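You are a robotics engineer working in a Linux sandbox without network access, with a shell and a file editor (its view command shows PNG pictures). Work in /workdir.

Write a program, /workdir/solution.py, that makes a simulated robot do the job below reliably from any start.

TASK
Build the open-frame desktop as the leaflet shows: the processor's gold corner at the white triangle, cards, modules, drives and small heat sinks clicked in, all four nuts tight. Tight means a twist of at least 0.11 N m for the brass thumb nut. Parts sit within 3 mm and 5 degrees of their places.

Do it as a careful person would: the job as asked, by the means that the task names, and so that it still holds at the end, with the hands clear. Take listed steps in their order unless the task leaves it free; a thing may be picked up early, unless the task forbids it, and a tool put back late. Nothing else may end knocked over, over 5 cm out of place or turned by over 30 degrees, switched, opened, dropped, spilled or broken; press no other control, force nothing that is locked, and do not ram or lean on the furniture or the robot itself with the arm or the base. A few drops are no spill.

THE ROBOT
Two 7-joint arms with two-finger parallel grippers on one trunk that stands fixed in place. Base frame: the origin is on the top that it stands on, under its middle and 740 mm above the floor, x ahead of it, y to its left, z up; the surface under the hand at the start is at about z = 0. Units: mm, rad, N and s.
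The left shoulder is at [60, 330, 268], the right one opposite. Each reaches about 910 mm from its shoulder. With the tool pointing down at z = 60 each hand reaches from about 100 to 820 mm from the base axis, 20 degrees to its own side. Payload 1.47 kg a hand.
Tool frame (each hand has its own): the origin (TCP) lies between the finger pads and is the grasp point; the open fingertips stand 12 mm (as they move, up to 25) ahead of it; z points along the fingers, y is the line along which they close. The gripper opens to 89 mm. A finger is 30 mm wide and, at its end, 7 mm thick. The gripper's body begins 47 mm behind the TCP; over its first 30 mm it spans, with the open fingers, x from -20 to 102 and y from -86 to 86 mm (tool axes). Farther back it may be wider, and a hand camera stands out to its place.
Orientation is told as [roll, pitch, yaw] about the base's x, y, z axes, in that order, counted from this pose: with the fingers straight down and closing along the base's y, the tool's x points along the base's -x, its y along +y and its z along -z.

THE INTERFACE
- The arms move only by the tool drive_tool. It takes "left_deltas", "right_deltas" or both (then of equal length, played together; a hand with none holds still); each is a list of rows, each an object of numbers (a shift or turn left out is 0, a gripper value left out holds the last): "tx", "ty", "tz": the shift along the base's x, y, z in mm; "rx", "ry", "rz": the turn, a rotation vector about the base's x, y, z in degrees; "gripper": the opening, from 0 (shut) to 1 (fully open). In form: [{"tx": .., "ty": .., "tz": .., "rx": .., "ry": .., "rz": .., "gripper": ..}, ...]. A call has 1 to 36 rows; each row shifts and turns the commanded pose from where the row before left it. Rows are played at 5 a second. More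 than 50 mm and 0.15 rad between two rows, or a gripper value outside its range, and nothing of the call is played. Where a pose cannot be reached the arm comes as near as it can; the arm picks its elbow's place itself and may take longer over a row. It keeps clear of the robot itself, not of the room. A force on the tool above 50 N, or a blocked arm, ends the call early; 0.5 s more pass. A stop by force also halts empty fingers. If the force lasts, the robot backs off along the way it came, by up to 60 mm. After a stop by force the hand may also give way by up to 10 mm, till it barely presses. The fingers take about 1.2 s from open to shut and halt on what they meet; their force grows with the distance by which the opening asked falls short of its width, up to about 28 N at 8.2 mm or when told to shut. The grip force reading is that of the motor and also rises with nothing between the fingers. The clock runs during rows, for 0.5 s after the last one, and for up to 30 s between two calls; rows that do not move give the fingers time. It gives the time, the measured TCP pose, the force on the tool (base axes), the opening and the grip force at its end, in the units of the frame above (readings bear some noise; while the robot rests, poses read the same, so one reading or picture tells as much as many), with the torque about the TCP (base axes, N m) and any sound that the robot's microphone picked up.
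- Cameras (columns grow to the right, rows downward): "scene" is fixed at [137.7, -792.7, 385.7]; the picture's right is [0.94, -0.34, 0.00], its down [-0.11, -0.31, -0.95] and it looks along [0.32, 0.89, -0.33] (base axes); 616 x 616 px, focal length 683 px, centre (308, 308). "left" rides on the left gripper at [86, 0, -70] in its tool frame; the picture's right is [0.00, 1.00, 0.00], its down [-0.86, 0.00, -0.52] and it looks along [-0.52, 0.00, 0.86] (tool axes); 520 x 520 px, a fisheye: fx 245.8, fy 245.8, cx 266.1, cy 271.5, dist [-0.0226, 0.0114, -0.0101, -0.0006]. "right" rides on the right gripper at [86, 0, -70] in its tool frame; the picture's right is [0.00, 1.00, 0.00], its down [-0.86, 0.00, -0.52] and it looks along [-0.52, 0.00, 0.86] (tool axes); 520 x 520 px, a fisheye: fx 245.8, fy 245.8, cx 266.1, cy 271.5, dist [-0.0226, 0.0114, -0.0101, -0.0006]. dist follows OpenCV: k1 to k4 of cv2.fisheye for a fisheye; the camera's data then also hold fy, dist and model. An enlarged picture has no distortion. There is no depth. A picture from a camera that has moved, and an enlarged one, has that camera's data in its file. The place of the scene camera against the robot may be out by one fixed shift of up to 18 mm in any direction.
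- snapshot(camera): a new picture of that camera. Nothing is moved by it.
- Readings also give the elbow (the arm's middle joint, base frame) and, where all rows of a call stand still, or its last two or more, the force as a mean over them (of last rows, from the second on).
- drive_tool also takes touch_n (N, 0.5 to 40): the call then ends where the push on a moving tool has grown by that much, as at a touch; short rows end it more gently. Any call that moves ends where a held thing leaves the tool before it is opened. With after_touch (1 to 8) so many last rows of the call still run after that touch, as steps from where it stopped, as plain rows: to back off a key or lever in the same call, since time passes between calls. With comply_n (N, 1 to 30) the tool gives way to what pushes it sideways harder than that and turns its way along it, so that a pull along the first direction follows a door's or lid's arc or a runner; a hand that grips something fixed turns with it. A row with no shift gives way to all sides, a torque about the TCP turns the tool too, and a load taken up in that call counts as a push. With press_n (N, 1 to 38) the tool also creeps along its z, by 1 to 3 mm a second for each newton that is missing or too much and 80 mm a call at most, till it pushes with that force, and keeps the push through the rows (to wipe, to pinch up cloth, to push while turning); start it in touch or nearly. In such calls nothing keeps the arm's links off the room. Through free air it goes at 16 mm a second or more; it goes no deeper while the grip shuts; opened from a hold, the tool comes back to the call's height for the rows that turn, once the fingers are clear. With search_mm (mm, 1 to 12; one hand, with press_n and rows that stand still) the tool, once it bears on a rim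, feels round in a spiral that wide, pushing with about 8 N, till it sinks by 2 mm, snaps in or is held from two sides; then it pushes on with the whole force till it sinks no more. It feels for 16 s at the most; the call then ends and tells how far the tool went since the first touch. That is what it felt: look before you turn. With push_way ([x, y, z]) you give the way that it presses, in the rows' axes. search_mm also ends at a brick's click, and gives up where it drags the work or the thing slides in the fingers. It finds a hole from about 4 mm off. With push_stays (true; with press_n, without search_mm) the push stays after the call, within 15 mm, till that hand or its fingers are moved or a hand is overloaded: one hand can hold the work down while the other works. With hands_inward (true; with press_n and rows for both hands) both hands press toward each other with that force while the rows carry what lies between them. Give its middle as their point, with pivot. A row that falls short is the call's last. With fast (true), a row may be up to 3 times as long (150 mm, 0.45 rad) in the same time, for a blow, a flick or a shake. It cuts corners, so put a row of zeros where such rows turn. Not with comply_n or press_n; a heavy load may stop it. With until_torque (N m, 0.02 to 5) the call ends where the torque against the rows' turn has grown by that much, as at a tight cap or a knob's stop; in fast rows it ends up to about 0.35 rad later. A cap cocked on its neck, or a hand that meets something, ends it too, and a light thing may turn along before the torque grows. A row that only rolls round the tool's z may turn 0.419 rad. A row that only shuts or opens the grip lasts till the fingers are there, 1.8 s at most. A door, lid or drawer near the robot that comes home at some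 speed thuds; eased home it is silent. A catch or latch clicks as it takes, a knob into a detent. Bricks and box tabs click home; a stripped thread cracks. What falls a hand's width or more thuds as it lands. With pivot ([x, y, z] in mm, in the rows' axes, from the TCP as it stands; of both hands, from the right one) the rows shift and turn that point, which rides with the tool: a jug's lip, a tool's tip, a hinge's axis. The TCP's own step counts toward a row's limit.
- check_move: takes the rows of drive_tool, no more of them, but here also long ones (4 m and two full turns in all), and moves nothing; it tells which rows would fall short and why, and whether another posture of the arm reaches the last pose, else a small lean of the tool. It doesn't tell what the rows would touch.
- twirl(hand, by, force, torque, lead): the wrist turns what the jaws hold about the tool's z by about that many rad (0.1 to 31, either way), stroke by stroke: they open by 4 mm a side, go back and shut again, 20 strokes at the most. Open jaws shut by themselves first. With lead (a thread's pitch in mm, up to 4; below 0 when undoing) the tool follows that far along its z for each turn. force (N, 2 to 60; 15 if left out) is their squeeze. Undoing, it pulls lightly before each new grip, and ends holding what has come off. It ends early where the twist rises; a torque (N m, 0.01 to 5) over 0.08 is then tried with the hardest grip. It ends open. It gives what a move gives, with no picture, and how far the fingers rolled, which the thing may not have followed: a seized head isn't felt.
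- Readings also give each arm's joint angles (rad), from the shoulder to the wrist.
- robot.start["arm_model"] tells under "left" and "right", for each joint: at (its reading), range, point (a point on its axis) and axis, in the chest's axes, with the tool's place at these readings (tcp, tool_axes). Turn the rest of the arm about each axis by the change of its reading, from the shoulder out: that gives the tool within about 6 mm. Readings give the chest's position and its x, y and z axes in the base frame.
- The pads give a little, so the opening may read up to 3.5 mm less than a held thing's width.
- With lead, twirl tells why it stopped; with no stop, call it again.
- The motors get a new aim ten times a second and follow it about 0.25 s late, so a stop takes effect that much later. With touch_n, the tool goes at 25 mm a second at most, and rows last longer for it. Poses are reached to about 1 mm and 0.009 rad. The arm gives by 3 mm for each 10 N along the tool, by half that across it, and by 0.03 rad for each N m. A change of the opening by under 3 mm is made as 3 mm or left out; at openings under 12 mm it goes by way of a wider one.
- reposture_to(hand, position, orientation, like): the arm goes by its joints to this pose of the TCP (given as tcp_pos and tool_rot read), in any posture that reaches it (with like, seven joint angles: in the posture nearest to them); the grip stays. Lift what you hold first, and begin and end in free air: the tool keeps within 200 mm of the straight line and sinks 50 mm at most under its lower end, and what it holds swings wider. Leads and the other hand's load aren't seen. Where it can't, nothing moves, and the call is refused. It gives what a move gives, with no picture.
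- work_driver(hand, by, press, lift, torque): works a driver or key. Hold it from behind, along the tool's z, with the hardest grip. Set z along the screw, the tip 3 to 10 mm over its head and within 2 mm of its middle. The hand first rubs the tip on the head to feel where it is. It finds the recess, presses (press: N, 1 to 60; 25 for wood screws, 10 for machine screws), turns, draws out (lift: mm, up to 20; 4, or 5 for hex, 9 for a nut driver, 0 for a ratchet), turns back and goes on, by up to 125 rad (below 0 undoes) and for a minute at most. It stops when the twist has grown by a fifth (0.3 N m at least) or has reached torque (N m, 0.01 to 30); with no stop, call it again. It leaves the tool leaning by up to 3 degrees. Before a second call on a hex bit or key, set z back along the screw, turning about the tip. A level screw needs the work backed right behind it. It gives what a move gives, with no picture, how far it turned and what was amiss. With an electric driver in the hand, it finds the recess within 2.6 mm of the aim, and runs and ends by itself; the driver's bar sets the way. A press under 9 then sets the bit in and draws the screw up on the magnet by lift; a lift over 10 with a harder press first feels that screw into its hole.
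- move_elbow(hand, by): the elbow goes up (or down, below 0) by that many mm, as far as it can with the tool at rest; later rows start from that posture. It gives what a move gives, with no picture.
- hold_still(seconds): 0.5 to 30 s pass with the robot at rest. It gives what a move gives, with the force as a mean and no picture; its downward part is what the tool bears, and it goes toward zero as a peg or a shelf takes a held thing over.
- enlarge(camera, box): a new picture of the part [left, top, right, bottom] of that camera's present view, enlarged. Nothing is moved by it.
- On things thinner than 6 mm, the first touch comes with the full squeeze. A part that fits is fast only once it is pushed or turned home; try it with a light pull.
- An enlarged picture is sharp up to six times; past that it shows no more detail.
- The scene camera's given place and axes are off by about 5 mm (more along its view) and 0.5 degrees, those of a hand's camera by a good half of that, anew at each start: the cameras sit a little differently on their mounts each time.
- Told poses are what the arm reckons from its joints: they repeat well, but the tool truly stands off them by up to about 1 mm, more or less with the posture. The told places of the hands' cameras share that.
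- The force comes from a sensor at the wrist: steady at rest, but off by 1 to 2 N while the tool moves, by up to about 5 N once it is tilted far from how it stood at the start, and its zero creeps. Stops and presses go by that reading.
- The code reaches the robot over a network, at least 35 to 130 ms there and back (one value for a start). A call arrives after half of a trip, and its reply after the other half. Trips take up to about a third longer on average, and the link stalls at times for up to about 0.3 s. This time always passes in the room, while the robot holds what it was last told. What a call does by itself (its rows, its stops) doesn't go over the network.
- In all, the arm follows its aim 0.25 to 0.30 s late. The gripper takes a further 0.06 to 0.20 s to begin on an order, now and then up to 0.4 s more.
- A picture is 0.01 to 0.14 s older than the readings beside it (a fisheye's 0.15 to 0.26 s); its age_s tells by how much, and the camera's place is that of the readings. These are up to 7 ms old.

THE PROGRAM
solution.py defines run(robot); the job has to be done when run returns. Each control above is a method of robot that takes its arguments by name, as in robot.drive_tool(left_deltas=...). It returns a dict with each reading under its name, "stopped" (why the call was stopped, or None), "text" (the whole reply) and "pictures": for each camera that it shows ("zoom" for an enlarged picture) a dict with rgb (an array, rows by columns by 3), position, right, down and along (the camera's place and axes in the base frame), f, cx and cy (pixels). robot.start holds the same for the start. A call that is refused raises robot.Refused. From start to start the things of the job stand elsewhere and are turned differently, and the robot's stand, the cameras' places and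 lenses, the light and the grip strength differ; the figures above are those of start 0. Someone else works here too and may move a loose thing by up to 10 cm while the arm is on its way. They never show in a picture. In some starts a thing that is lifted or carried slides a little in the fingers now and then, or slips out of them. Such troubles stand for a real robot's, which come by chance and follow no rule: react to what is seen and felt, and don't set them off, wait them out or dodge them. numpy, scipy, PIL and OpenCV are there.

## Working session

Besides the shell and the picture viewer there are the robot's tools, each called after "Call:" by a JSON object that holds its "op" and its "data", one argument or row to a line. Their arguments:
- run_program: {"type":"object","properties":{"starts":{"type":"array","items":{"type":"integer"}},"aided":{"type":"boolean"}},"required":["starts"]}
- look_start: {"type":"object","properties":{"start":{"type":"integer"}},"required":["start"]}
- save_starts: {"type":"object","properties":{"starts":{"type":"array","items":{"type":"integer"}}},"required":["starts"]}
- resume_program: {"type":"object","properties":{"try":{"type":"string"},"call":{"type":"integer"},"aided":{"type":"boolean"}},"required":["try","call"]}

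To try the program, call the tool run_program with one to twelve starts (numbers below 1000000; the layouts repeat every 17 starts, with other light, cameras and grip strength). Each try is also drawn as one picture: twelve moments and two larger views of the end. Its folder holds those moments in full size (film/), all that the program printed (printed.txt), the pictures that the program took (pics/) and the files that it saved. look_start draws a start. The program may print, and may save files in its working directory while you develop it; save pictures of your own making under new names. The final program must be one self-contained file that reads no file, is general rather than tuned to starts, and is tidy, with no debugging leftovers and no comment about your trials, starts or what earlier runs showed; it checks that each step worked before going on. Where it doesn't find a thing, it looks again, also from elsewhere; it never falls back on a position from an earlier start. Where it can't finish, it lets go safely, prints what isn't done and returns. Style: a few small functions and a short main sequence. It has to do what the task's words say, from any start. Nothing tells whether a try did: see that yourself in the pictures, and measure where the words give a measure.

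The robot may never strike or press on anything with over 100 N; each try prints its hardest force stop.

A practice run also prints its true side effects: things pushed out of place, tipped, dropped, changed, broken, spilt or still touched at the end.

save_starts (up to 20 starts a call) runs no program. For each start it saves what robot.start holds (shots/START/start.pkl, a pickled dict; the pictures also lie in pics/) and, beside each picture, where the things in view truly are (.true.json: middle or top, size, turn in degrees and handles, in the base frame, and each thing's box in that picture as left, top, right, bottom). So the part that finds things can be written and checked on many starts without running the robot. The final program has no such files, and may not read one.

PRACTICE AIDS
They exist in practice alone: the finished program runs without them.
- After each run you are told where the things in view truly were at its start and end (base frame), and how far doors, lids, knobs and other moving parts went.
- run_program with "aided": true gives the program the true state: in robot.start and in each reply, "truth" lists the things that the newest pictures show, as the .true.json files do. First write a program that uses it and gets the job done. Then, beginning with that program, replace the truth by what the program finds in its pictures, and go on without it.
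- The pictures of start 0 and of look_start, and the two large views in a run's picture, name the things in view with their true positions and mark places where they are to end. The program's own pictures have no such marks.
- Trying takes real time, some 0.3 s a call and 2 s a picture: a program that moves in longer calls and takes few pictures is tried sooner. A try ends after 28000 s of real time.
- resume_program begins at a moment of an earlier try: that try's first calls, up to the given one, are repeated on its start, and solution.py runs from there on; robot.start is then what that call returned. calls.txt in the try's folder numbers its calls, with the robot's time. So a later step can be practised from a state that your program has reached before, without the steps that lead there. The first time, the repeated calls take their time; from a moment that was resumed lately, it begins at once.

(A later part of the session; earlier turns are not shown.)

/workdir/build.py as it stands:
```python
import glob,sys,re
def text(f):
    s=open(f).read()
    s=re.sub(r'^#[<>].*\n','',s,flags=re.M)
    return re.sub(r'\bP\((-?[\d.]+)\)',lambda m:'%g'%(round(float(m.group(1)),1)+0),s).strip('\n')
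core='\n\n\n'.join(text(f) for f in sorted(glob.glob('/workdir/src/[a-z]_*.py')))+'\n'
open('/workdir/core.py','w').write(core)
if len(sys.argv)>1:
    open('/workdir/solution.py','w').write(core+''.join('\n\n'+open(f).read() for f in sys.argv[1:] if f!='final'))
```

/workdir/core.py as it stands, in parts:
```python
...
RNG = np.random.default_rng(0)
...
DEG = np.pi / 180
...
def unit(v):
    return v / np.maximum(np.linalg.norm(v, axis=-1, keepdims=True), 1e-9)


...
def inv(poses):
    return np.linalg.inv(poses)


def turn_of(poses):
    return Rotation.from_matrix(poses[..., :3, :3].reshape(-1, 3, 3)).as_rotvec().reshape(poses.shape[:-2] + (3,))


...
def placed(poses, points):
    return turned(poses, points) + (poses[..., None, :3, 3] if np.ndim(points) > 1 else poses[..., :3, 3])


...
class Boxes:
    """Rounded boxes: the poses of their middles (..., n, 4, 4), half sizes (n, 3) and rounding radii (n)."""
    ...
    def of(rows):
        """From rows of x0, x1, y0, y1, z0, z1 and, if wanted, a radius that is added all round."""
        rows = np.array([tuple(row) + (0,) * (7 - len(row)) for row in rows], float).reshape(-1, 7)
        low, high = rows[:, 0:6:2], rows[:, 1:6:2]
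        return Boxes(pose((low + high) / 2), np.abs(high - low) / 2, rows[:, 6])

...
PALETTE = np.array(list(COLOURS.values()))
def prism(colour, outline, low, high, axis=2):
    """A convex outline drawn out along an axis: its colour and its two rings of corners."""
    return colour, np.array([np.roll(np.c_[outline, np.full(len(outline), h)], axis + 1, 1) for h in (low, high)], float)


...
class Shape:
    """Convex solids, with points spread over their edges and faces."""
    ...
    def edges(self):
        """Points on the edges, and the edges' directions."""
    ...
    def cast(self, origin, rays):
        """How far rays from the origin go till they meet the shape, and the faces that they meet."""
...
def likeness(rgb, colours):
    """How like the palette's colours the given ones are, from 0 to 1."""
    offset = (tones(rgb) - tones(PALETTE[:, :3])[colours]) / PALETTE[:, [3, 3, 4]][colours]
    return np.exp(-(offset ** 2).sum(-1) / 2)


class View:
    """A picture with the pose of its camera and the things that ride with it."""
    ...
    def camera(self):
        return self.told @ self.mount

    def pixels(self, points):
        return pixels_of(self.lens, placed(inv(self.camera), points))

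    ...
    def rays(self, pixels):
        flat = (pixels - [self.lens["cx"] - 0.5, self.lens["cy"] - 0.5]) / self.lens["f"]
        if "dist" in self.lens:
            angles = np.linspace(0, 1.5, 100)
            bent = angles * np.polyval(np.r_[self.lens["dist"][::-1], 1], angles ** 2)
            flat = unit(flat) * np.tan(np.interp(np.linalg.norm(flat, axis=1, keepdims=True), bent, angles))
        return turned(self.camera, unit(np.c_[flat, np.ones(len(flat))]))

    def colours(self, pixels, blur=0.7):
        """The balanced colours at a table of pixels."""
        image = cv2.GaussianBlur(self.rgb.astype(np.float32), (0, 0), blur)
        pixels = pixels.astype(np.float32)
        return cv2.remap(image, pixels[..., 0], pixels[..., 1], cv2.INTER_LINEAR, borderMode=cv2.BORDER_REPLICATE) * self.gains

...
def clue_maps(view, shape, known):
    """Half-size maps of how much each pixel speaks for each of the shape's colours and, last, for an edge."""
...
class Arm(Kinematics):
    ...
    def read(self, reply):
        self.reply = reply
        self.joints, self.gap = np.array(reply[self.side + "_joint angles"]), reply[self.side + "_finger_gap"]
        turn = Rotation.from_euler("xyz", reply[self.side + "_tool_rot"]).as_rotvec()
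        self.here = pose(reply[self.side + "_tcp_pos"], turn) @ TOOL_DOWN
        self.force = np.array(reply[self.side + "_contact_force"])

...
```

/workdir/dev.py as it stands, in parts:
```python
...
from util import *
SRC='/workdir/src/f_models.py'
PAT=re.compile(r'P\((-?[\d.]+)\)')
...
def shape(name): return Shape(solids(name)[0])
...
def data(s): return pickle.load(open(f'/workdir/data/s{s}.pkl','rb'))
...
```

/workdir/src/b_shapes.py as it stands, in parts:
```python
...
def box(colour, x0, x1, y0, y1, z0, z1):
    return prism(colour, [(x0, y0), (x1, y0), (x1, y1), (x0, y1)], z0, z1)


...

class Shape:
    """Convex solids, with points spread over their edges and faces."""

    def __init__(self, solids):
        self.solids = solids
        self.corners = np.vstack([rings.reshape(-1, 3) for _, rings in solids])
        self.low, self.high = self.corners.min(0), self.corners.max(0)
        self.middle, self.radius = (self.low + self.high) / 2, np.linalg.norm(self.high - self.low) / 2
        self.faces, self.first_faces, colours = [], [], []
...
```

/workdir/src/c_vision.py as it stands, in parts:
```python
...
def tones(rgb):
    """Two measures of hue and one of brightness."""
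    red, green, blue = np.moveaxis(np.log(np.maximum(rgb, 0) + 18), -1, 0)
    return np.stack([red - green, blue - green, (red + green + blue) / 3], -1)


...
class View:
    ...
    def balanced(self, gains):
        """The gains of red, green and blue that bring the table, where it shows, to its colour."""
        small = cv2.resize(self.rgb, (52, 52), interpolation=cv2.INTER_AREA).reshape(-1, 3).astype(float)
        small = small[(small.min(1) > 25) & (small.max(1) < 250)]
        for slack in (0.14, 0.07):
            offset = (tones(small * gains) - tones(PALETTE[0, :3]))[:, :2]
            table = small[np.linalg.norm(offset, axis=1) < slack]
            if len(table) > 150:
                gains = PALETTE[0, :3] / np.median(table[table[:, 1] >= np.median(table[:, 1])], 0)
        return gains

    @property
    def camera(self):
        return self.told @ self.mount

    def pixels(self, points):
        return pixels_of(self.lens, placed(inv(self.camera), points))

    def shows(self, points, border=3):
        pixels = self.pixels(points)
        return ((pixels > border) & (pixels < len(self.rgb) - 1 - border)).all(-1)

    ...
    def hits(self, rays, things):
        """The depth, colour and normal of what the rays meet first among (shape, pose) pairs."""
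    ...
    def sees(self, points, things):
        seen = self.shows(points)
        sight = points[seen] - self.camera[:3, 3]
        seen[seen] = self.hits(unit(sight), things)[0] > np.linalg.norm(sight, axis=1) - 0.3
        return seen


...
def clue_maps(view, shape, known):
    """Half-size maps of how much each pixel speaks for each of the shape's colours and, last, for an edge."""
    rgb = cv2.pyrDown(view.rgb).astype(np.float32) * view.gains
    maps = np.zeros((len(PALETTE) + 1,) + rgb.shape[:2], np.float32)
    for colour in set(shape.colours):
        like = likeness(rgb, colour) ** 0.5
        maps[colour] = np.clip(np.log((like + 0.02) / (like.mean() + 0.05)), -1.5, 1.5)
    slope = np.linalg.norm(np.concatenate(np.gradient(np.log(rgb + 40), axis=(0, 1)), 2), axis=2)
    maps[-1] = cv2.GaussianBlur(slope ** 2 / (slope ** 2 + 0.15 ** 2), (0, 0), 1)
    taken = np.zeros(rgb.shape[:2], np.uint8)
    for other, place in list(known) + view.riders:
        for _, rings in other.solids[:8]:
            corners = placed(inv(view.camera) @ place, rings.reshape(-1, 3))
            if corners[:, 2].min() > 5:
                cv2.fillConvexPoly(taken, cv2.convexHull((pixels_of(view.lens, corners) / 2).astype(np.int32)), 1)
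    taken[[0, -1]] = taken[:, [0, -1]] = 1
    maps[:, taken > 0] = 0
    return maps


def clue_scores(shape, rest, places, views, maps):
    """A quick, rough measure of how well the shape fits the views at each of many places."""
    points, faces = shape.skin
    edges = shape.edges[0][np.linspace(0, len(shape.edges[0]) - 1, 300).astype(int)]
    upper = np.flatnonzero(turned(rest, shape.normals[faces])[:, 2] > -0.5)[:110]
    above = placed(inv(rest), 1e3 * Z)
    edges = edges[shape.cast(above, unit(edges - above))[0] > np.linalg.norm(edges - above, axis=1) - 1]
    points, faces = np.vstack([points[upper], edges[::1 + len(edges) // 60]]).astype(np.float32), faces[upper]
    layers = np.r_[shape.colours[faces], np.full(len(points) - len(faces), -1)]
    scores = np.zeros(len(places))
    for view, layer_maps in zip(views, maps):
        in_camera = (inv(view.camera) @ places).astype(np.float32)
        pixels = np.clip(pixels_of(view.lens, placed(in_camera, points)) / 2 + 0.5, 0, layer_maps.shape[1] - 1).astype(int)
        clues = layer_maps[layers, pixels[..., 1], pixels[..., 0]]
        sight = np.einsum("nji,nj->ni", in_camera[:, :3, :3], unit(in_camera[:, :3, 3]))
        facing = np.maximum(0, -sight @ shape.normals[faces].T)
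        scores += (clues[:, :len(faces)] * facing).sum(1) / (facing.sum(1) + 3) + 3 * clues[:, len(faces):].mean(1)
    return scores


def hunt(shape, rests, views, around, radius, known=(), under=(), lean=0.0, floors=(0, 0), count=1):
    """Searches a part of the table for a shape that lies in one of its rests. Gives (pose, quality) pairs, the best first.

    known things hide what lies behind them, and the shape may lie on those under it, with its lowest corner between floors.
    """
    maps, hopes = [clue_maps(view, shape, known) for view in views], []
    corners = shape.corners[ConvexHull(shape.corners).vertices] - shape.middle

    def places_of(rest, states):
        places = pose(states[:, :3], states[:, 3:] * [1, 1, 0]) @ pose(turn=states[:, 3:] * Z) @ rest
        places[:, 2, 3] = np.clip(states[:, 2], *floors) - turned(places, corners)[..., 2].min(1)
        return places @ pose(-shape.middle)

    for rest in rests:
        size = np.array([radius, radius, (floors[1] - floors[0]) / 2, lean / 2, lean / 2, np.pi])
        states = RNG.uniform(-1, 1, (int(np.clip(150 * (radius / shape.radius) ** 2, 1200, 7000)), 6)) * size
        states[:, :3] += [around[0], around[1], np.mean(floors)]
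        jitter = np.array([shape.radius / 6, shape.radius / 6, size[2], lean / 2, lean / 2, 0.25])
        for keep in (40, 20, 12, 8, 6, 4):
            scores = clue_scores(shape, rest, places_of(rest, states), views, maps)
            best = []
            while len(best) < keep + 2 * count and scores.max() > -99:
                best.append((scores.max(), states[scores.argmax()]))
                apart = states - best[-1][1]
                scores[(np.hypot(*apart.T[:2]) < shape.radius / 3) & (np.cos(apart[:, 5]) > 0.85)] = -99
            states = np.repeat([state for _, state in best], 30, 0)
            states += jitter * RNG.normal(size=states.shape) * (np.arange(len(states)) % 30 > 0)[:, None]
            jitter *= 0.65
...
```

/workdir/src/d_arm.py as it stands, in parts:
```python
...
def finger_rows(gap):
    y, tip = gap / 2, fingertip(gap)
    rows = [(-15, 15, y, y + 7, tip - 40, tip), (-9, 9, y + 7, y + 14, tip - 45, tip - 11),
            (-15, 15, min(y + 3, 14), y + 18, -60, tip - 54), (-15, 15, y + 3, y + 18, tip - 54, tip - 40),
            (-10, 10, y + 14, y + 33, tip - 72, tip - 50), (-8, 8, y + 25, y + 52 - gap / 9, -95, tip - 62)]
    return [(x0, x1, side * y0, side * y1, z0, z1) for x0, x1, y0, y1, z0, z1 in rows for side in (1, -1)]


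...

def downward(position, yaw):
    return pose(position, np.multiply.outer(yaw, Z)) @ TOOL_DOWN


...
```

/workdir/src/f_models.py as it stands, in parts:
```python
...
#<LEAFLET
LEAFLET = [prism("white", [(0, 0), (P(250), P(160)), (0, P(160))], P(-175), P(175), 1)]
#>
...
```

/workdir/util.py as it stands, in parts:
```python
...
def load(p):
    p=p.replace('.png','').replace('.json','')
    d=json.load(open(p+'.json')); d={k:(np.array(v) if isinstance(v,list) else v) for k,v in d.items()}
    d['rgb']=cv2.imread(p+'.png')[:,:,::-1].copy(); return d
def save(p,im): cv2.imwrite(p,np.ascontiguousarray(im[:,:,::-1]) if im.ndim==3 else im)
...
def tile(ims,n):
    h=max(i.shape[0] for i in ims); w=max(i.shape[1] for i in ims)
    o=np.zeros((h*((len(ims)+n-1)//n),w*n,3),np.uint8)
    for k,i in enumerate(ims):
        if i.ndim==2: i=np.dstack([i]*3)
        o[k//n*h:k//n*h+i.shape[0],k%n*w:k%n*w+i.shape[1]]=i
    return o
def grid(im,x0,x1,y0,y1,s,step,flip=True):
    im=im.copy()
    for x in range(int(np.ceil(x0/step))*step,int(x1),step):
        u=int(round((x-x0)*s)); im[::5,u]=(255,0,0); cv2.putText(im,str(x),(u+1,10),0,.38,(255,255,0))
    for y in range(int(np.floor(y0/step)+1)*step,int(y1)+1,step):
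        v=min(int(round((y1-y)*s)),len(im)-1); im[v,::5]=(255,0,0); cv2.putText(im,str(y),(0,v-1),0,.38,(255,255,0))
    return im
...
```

View /workdir/v/a.png

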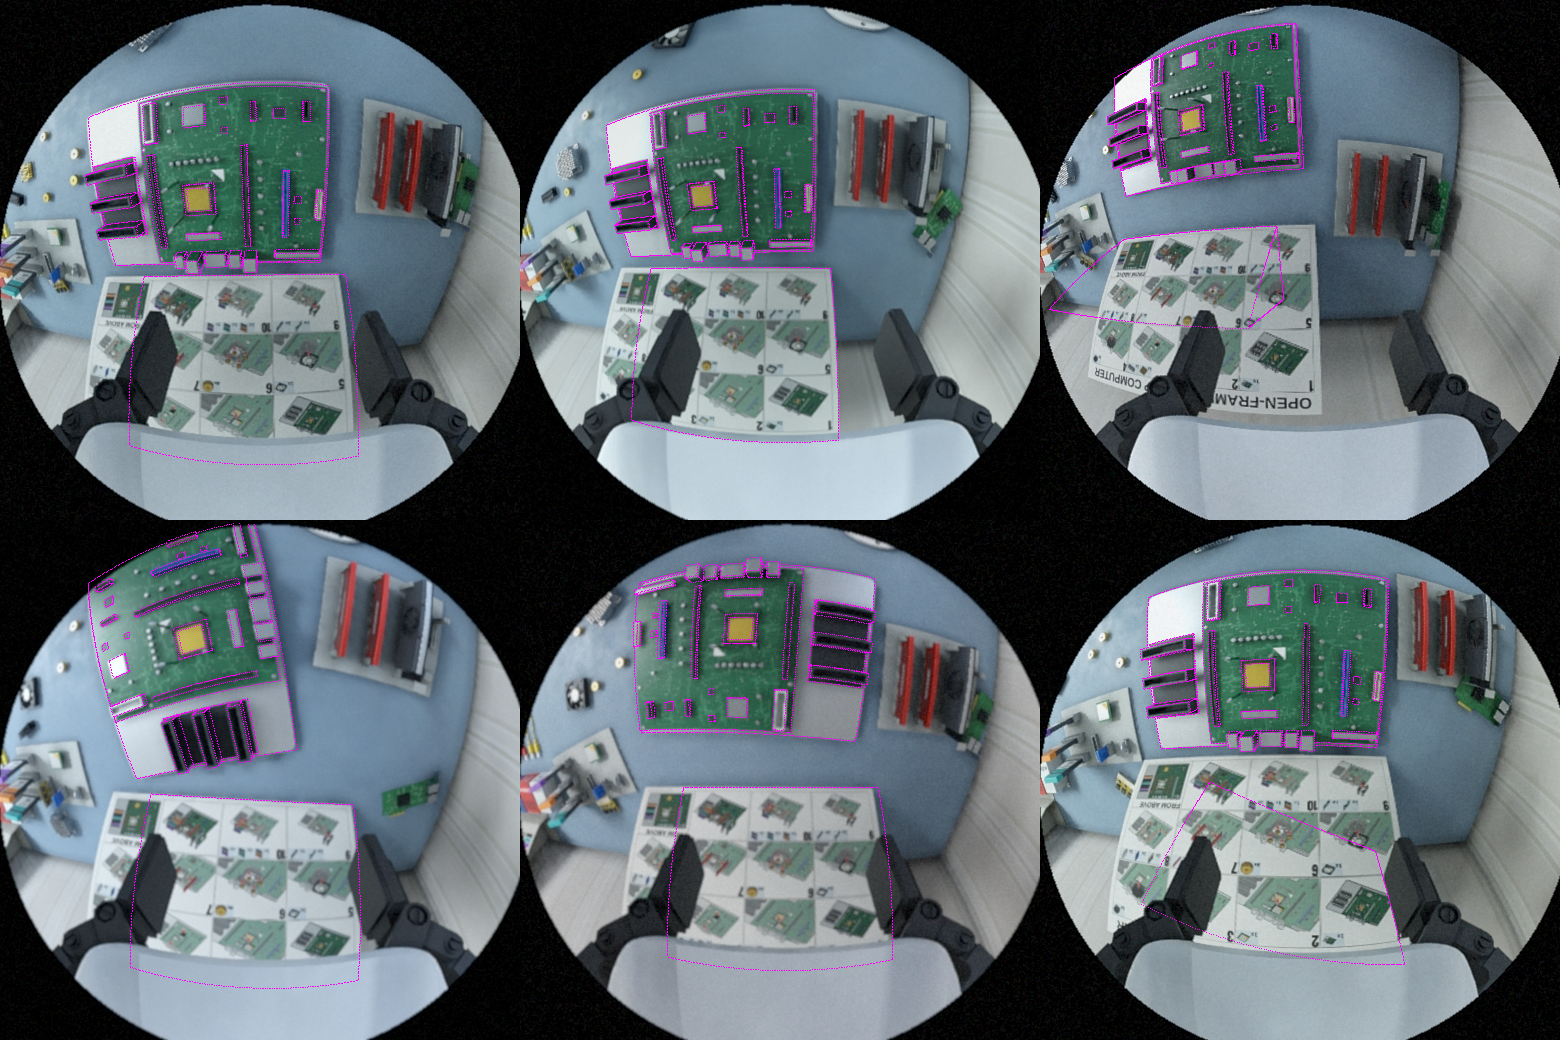

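```bash
cd /workdir; export OMP_NUM_THREADS=1 OPENBLAS_NUM_THREADS=1; cat > t.py <<'E'
from dev import *
st=pickle.load(open(f'shots/5/start.pkl','rb')); v=View(st['pictures']['left']); o=v.camera[:3,3]
r=v.rays(np.array([[81,239],[275,225],[46,378],[282,414.]])); b=o+r[:2]*(-o[2]/r[:2,2:]); print(b.round())
print((o+r[2:]*((b[:,1:2]-o[1])/r[2:,1:2])).round())
for w in (440,450):
    S=Shape([C.prism("white", [(0, 0), (280, 175), (278, 177),(0,2)], -w/2,w/2, 1)])
F=Shape(C.FRAME); ims=[]
for s in range(17):
    st=pickle.load(open(f'shots/{s}/start.pkl','rb')); V=[View(st['pictures'][k]) for k in('left','right')]
    # table edges
    out=[]
    for axis in (1,0):
        a,bb=np.meshgrid(np.arange(400,900,1.),np.arange(250,680,5.) if axis else np.arange(-450,650,10.))
        pts=np.stack([bb,a,0*a] if axis else [a,bb,0*a],-1)
        like=np.max([C.likeness(w.colours(w.pixels(pts)),0)**.15 for w in V],0)
        prof=np.percentile(like,85,axis=0); d=np.convolve(prof,np.r_[-np.ones(6),np.ones(6)],'valid'); out.append(a[0,np.argmax(d)+6])
    print(s,out,end='; ')
    if s in(0,5,14):
        xs,ys=np.meshgrid(np.arange(0,900,2.),np.arange(800,-600,-2.)); pts=np.stack([xs,ys,0*xs],-1)
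        ims.append(grid(np.where((ys>50)[...,None],V[0].colours(V[0].pixels(pts)),V[1].colours(V[1].pixels(pts))).clip(0,255).astype(np.uint8),0,900,-600,800,.5,100))
save('v/a.png',tile(ims,3))
E
python3 t.py
```

```text
[[529.   6.   0.]
 [518. 431.   0.]]
[[686.   6. 264.]
 [597. 431. 294.]]
0 [np.float64(523.0), np.float64(744.0)]; 1 [np.float64(689.0), np.float64(746.0)]; 2 [np.float64(577.0), np.float64(735.0)]; 3 [np.float64(542.0), np.float64(741.0)]; 4 [np.float64(581.0), np.float64(743.0)]; 5 [np.float64(680.0), np.float64(741.0)]; 6 [np.float64(588.0), np.float64(736.0)]; 7 [np.float64(590.0), np.float64(691.0)]; 8 [np.float64(407.0), np.float64(746.0)]; 9 [np.float64(462.0), np.float64(742.0)]; 10 [np.float64(536.0), np.float64(743.0)]; 11 [np.float64(639.0), np.float64(692.0)]; 12 [np.float64(594.0), np.float64(746.0)]; 13 [np.float64(590.0), np.float64(743.0)]; 14 [np.float64(535.0), np.float64(691.0)]; 15 [np.float64(582.0), np.float64(742.0)]; 16 [np.float64(592.0), np.float64(414.0)]; 
```

View /workdir/v/a.png

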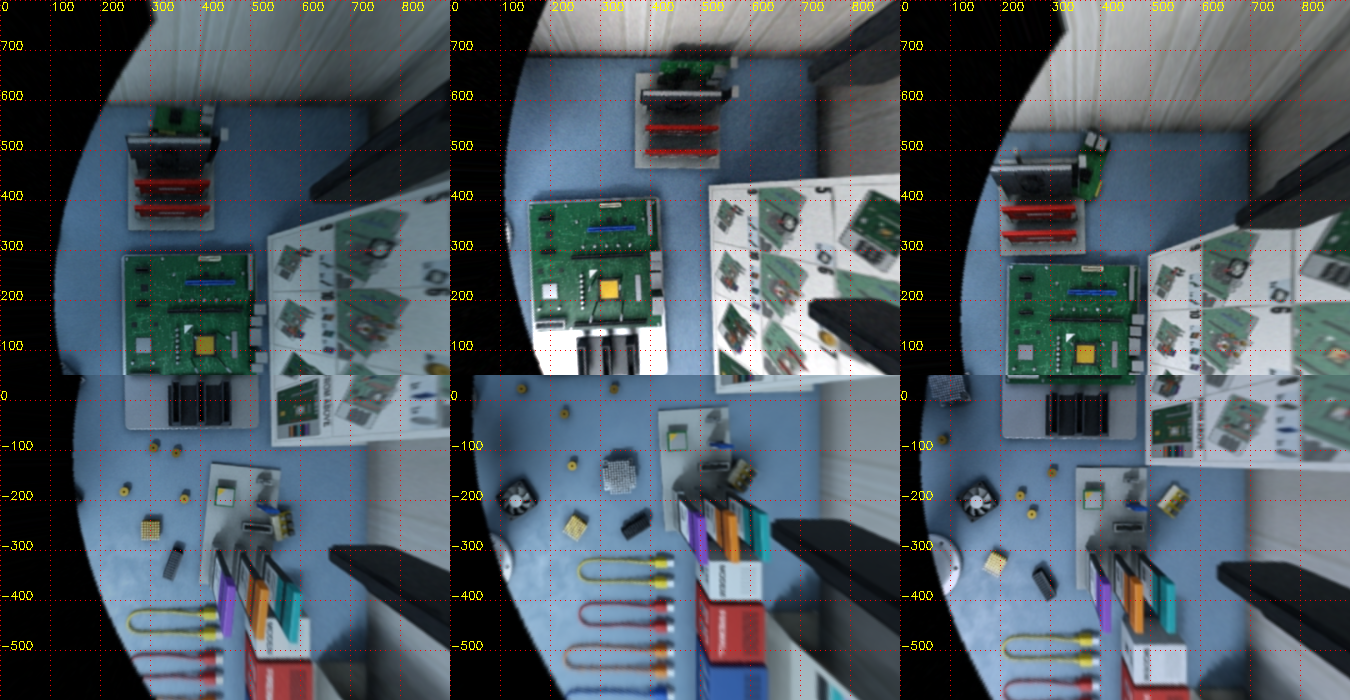

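```bash
cd /workdir; export OMP_NUM_THREADS=1 OPENBLAS_NUM_THREADS=1; python3 - <<'E'
s=open('src/f_models.py').read()
s=s.replace('[prism("white", [(0, 0), (P(250), P(160)), (0, P(160))], P(-175), P(175), 1)]','[prism("white", [(0, 0), (P(262), P(150)), (0, P(150))], P(-212), P(212), 1)]')
open('src/f_models.py','w').write(s)
s=open('src/b_shapes.py').read()
s=s.replace('''class Shape:''','''def moved(solids, place):
    return [(colour, placed(place, rings)) for colour, rings in solids]


def bounds(solids):
    """Boxes round the solids, but for mere markings."""
    return Boxes.of(np.c_[rings.min((0, 1)), rings.max((0, 1))].ravel() for _, rings in solids
                    if np.ptp(rings, axis=(0, 1)).min() > 0.6)


class Shape:''')
open('src/b_shapes.py','w').write(s)
s=open('src/c_vision.py').read()
s+='''

def table_edge(views, axis):
    """How far the table's blue reaches along the base's x or y."""
    along, across = np.meshgrid(np.arange(420, 900.0), np.arange(250, 680, 5) if axis else np.arange(-350, 650, 8))
    points = np.stack([across, along, 0 * along] if axis else [along, across, 0 * along], -1)
    blue = np.zeros(along.shape, bool)
    for view in views:
        rgb = view.colours(view.pixels(points))
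        blue |= view.shows(points) & (likeness(rgb * 135 / (rgb[..., 1:2] + 1), 0) > 0.1) & (rgb[..., 2] > 50)
    share = np.convolve(blue.mean(0), np.ones(5) / 5, "same")
    drop = share[:-45] - 2 * np.lib.stride_tricks.sliding_window_view(share[6:], 40).max(1)
    return along[0, np.argmax(drop) + 3]
'''
open('src/c_vision.py','w').write(s)
s=open('src/d_arm.py').read()
s=s.replace('''def downward(''','''@lru_cache(maxsize=8)
def hand_shape(gap):
    """The parts of the hand that its own camera sees."""
    return Shape([box("dark", *row) for row in finger_rows(gap)[:10] + [(-25, 25, -50, 50, -100, -47)]])


def downward(''')
open('src/d_arm.py','w').write(s)
E
python3 build.py; cat > t.py <<'E'
from dev import *
F=Shape(C.FRAME); S=Shape(C.LEAFLET); ims=[]
for s in range(17):
    st=pickle.load(open(f'shots/{s}/start.pkl','rb')); V=[View(st['pictures'][k]) for k in('left','right')]
    for v in V: v.riders=[(C.hand_shape(89),v.told@inv(C.CAMERA_IN_TOOL))]
    r=C.hunt(F,[np.eye(4)],V,(330,130),200); T=r[0][0]
    l=C.hunt(S,[np.eye(4)],V,(610,100),150,known=[(F,T)]); L=l[0][0]
    D=data(s); SV=[View(r[1]) for r in D['survey']]
    print(s,C.table_edge(V,1),C.table_edge(SV,1),D['wall'],C.table_edge(V,0),T[:2,3].round(),(C.turn_of(T)[2]/DEG).round(1),'%.2f'%r[0][1],L[:2,3].round(),(C.turn_of(L)[2]/DEG).round(1),'%.2f'%l[0][1])
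E
python3 t.py
```

```text
0 806.0 587.0 589.0 738.0 [379. 116.] -89.2 0.23 [848.  45.] -89.1 0.15
1 693.0 691.0 692.0 749.0 [381. 248.] -89.7 0.19 [541. 217.] 1.1 0.43
2 582.0 589.0 581.0 738.0 [377. 137.] -90.5 0.24 [612.  93.] 156.5 0.12
3 545.0 540.0 541.0 744.0 [381.  83.] -88.9 0.20 [612.  91.] 0.8 0.17
4 513.0 587.0 586.0 720.0 [387. 113.] -90.8 0.13 [819.  52.] -92.9 0.10
5 708.0 687.0 685.0 743.0 [296. 230.] -87.4 0.24 [800. 207.] 172.1 0.24
6 590.0 591.0 590.0 738.0 [362. 135.] -88.5 0.27 [813.  99.] 166.7 0.17
7 603.0 593.0 594.0 693.0 [478. 108.] -65.1 0.04 [763.  65.] -88.8 0.19
8 724.0 685.0 706.0 800.0 [376. 220.] -92.8 0.21 [721. 278.] -154.5 0.12
9 528.0 592.0 592.0 666.0 [535. 128.] -3.8 0.03 [819. 215.] 143.8 0.08
10 547.0 536.0 539.0 746.0 [295.  89.] -2.8 0.16 [693. 153.] -46.2 0.13
11 640.0 639.0 641.0 855.0 [594. 254.] 83.1 0.04 [757. 194.] 168.7 0.19
12 841.0 590.0 590.0 687.0 [292. 115.] 9.8 0.20 [828.  83.] -93.7 0.16
13 593.0 591.0 591.0 745.0 [314. 156.] 85.8 0.10 [580. 120.] 10.4 0.14
14 552.0 539.0 537.0 693.0 [344.  96.] -91.0 0.25 [779.  74.] 168.5 0.17
15 587.0 591.0 587.0 741.0 [372. 135.] -88.0 0.23 [730.  50.] 72.6 0.13
16 597.0 589.0 593.0 740.0 [383. 144.] -90.0 0.28 [596. 127.] 0.4 0.23
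```

```bash
cd /workdir; export OMP_NUM_THREADS=1 OPENBLAS_NUM_THREADS=1; cat > t.py <<'E'
from dev import *
F=Shape(C.FRAME); S=Shape(C.LEAFLET); ims=[]
for s in (7,9,11,8):
    st=pickle.load(open(f'shots/{s}/start.pkl','rb')); V=[View(st['pictures'][k]) for k in('left','right')]
    for v in V:
        v.riders=[(C.hand_shape(89),v.told@inv(C.CAMERA_IN_TOOL))]
        m=C.clue_maps(v,F,[]); print(v.gains.round(2),end='')
        ims+=[(cv2.pyrDown(v.rgb)*v.gains).clip(0,255).astype(np.uint8),np.dstack([m[3]*80+128,m[5]*80+128,m[2]*80+128]).astype(np.uint8),(m[-1]*255).astype(np.uint8)]
save('v/a.png',tile(ims,6))
E
python3 t.py
```

```text
[1.33 1.27 1.34][0.88 0.93 1.04][0.72 0.8  0.88][1.04 1.08 1.12][1.75 1.71 1.68][0.85 0.89 0.94][0.88 0.89 0.94][0.71 0.71 0.77]
```

View /workdir/v/a.png

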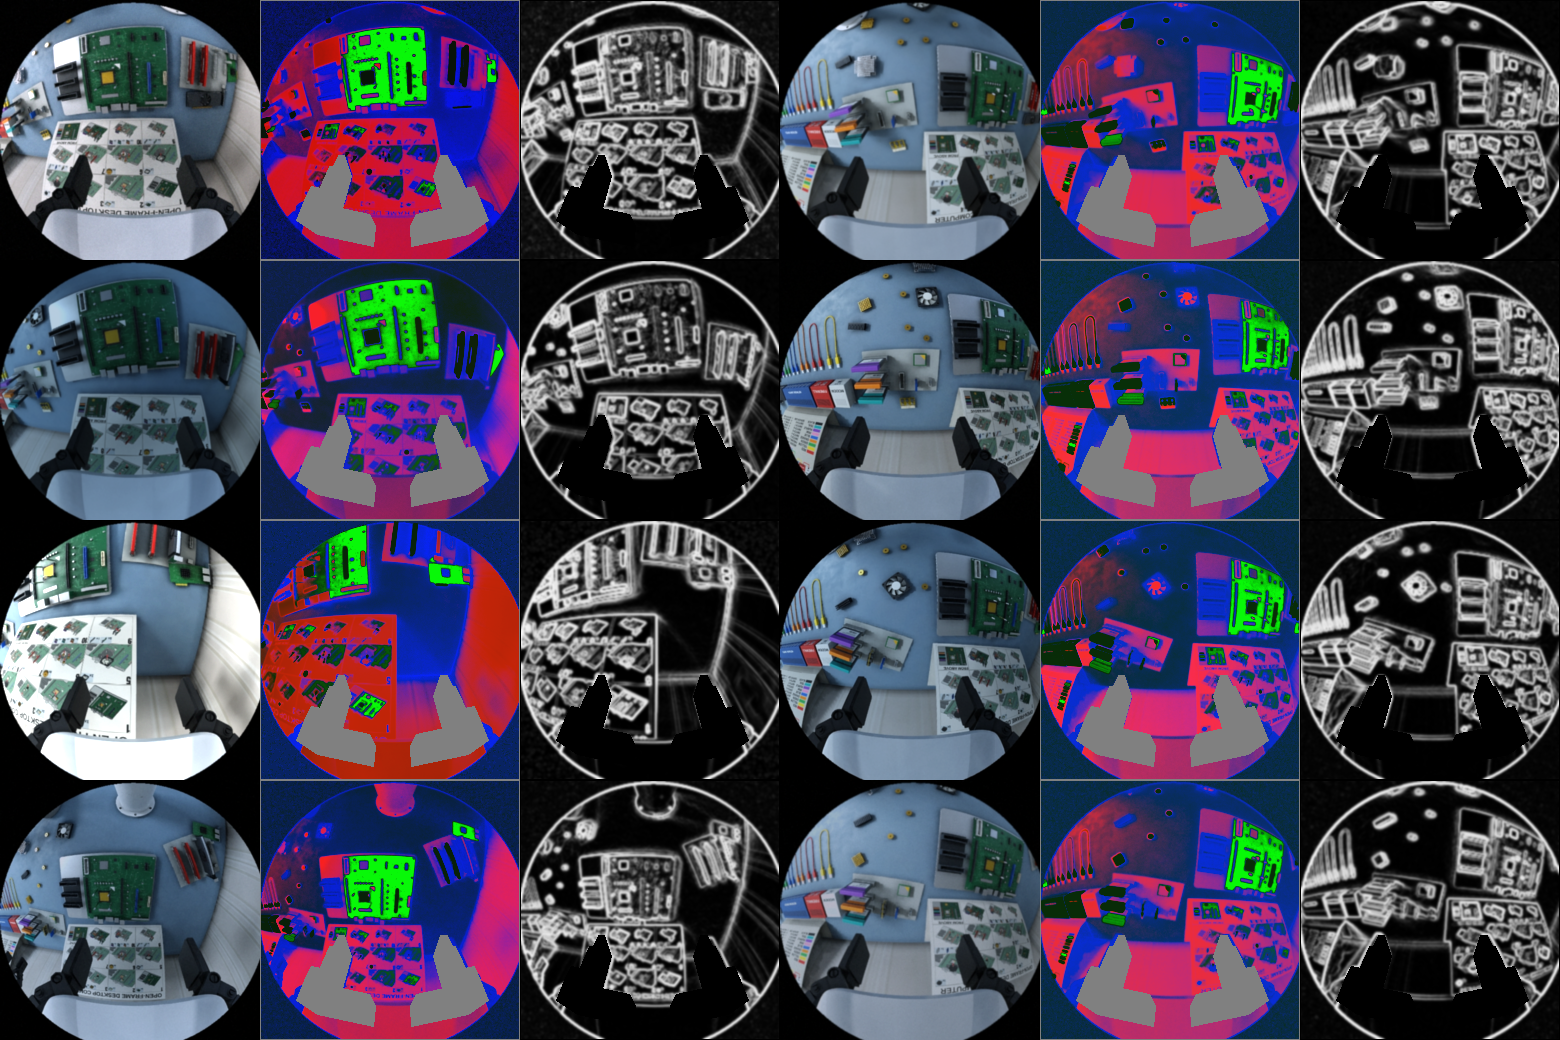

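```bash
cd /workdir; export OMP_NUM_THREADS=1 OPENBLAS_NUM_THREADS=1; python3 - <<'E'
s=open('src/c_vision.py').read()
a=s.index('        small = cv2.resize(self.rgb, (52, 52)'); b=s.index('    @property\n    def camera')
s=s[:a]+'''        rows = int(np.clip(self.lens["cy"] + 0.3 * self.lens["f"], 100, len(self.rgb)))
        small = cv2.resize(self.rgb[:rows], (52, 52), interpolation=cv2.INTER_AREA).reshape(-1, 3).astype(float)
        small = small[(small.min(1) > 25) & (small.max(1) < 250)]
        for slack in (0.14, 0.1, 0.07):
            offset = (tones(small * gains) - tones(PALETTE[0, :3]))[:, :2]
            table = small[np.linalg.norm(offset, axis=1) < slack]
            if len(table) > 150:
                gains = PALETTE[0, :3] / np.median(table[table[:, 1] >= np.median(table[:, 1])], 0)
        return gains

'''+s[b:]
a=s.index('    maps[-1] = cv2.GaussianBlur(slope'); b=s.index('    taken[[0, -1]]')
s=s[:a]+'''    edges = slope ** 2 / (slope ** 2 + 0.15 ** 2)
    maps[-1] = cv2.GaussianBlur(edges, (0, 0), 1) - 0.5 * cv2.GaussianBlur(edges, (0, 0), 6)
    grid = np.stack(np.meshgrid(*[np.arange(2.5, len(view.rgb), 6)] * 2), -1)
    taken = (view.hits(view.rays(grid.reshape(-1, 2)), known)[1] >= 0).reshape(grid.shape[:2])
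    taken = cv2.resize(taken.astype(np.uint8), rgb.shape[:2])
'''+s[b:]
a=s.index('def clue_scores'); b=s.index('    scores = np.zeros(len(places))')
s=s[:a]+'''def clue_points(shape, rest):
    """Points on the faces and then on the edges that show from above in a rest, and the faces of the former."""
    def open_above(points):
        above = placed(inv(rest), 1e4 * Z)
        return shape.cast(above, unit(points - above))[0] > np.linalg.norm(points - above, axis=1) - 1

    (points, faces), edges = shape.skin, RNG.permutation(shape.edges[0])[:400]
    shown = np.flatnonzero(open_above(points + 2 * shape.normals[faces]))[:110]
    return np.vstack([points[shown], edges[open_above(edges)][:60]]).astype(np.float32), faces[shown]


def clue_scores(shape, points, faces, places, views, maps):
    """A quick, rough measure of how well the shape fits the views at each of many places."""
    layers = np.r_[shape.colours[faces], np.full(len(points) - len(faces), -1)]
'''+s[b:]
s=s.replace('scores = clue_scores(shape, rest, places_of','scores = clue_scores(shape, points, faces, places_of')
s=s.replace('''    for rest in rests:
        size = np.array([radius, radius, (floors[1] - floors[0]) / 2, lean / 2, lean / 2, np.pi])''','''    for rest in rests:
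        points, faces = clue_points(shape, rest)
        size = np.array([radius, radius, (floors[1] - floors[0]) / 2, lean / 2, lean / 2, spin])''')
s=s.replace('floors=(0, 0), count=1):','floors=(0, 0), count=1, spin=np.pi):')
s=s.replace('1200, 7000)','2000, 7000)')
a=s.index('    along, across = np.meshgrid(np.arange(420'); 
s=s[:a]+'''    along, across = np.meshgrid(np.arange(420, 860.0), np.arange(250, 680, 5) if axis else np.arange(-350, 650, 8))
    points = np.stack([across, along, 0 * along] if axis else [along, across, 0 * along], -1)
    blue = np.zeros(along.shape, bool)
    for view in views:
        rgb = view.colours(view.pixels(points))
        blue |= view.shows(points) & (likeness(rgb * 135 / (rgb[..., 1:2] + 1), 0) > 0.1) & (rgb[..., 2] > 50)
    share = np.convolve(blue.mean(0), np.ones(5) / 5, "same")
    drop = share[:-45] - np.lib.stride_tricks.sliding_window_view(share[6:], 40).max(1)
    return along[0, np.argmax(drop) + 3]
'''
open('src/c_vision.py','w').write(s)
s=open('src/d_arm.py').read()
s=s.replace('[(-25, 25, -50, 50, -100, -47)]','[(-28, 28, -55, 55, -130, -45)]')
open('src/d_arm.py','w').write(s)
E
python3 build.py; cat > t.py <<'E'
from dev import *
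F=Shape(C.FRAME); S=Shape(C.LEAFLET); ims=[]
for s in range(17):
    st=pickle.load(open(f'shots/{s}/start.pkl','rb')); V=[View(st['pictures'][k]) for k in('left','right')]
    for v in V: v.riders=[(C.hand_shape(89),v.told@inv(C.CAMERA_IN_TOOL))]
    r=C.hunt(F,[np.eye(4)],V,(330,130),200); T=r[0][0]
    l=C.hunt(S,[np.eye(4)],V,(590,100),150,known=[(F,T)],spin=.2); L=l[0][0]
    D=data(s); SV=[View(r[1]) for r in D['survey']]
    print(s,C.table_edge(V[:1],1),C.table_edge(SV,1),D['wall'],C.table_edge(V,0),T[:2,3].round(),(C.turn_of(T)[2]/DEG).round(1),'%.2f'%r[0][1],L[:2,3].round(),(C.turn_of(L)[2]/DEG).round(1),'%.2f'%l[0][1])
E
python3 t.py
```

```text
0 589.0 587.0 589.0 538.0 [379. 116.] -89.2 0.29 [537. 118.] 0.7 0.49
1 693.0 691.0 692.0 748.0 [382. 248.] -89.7 0.21 [541. 218.] 1.1 0.45
2 581.0 585.0 581.0 735.0 [377. 137.] -90.5 0.24 [526. 162.] -0.6 0.46
3 542.0 540.0 541.0 547.0 [380.  83.] -89.0 0.21 [544.  81.] -0.6 0.47
4 589.0 587.0 586.0 748.0 [387. 117.] -90.8 0.20 [544. 127.] -0.3 0.44
5 686.0 687.0 685.0 741.0 [296. 230.] -87.4 0.27 [524. 220.] 2.0 0.57
6 589.0 588.0 590.0 738.0 [362. 135.] -88.5 0.27 [537. 131.] -2.1 0.52
7 594.0 593.0 594.0 492.0 [327. 124.] -86.5 0.24 [491. 136.] 0.5 0.36
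8 705.0 685.0 706.0 542.0 [376. 220.] -92.8 0.24 [538. 237.] -0.2 0.41
9 589.0 592.0 592.0 745.0 [332. 122.] -82.7 0.25 [533. 205.] -0.5 0.44
10 543.0 536.0 539.0 525.0 [301.  89.] -3.1 0.16 [519. 110.] -0.2 0.46
11 640.0 639.0 641.0 693.0 [303. 192.] -87.2 0.18 [471.  73.] -1.6 0.21
12 593.0 589.0 590.0 742.0 [292. 114.] 9.8 0.24 [529. 164.] -3.5 0.52
13 593.0 591.0 591.0 542.0 [313. 138.] 86.0 0.24 [542. 137.] -0.3 0.50
14 537.0 539.0 537.0 693.0 [342.  96.] -91.1 0.24 [491.  82.] -0.0 0.54
15 586.0 590.0 587.0 543.0 [372. 135.] -88.0 0.24 [545. 152.] -0.3 0.51
16 593.0 589.0 593.0 741.0 [383. 144.] -90.1 0.33 [535. 129.] 0.1 0.65
```

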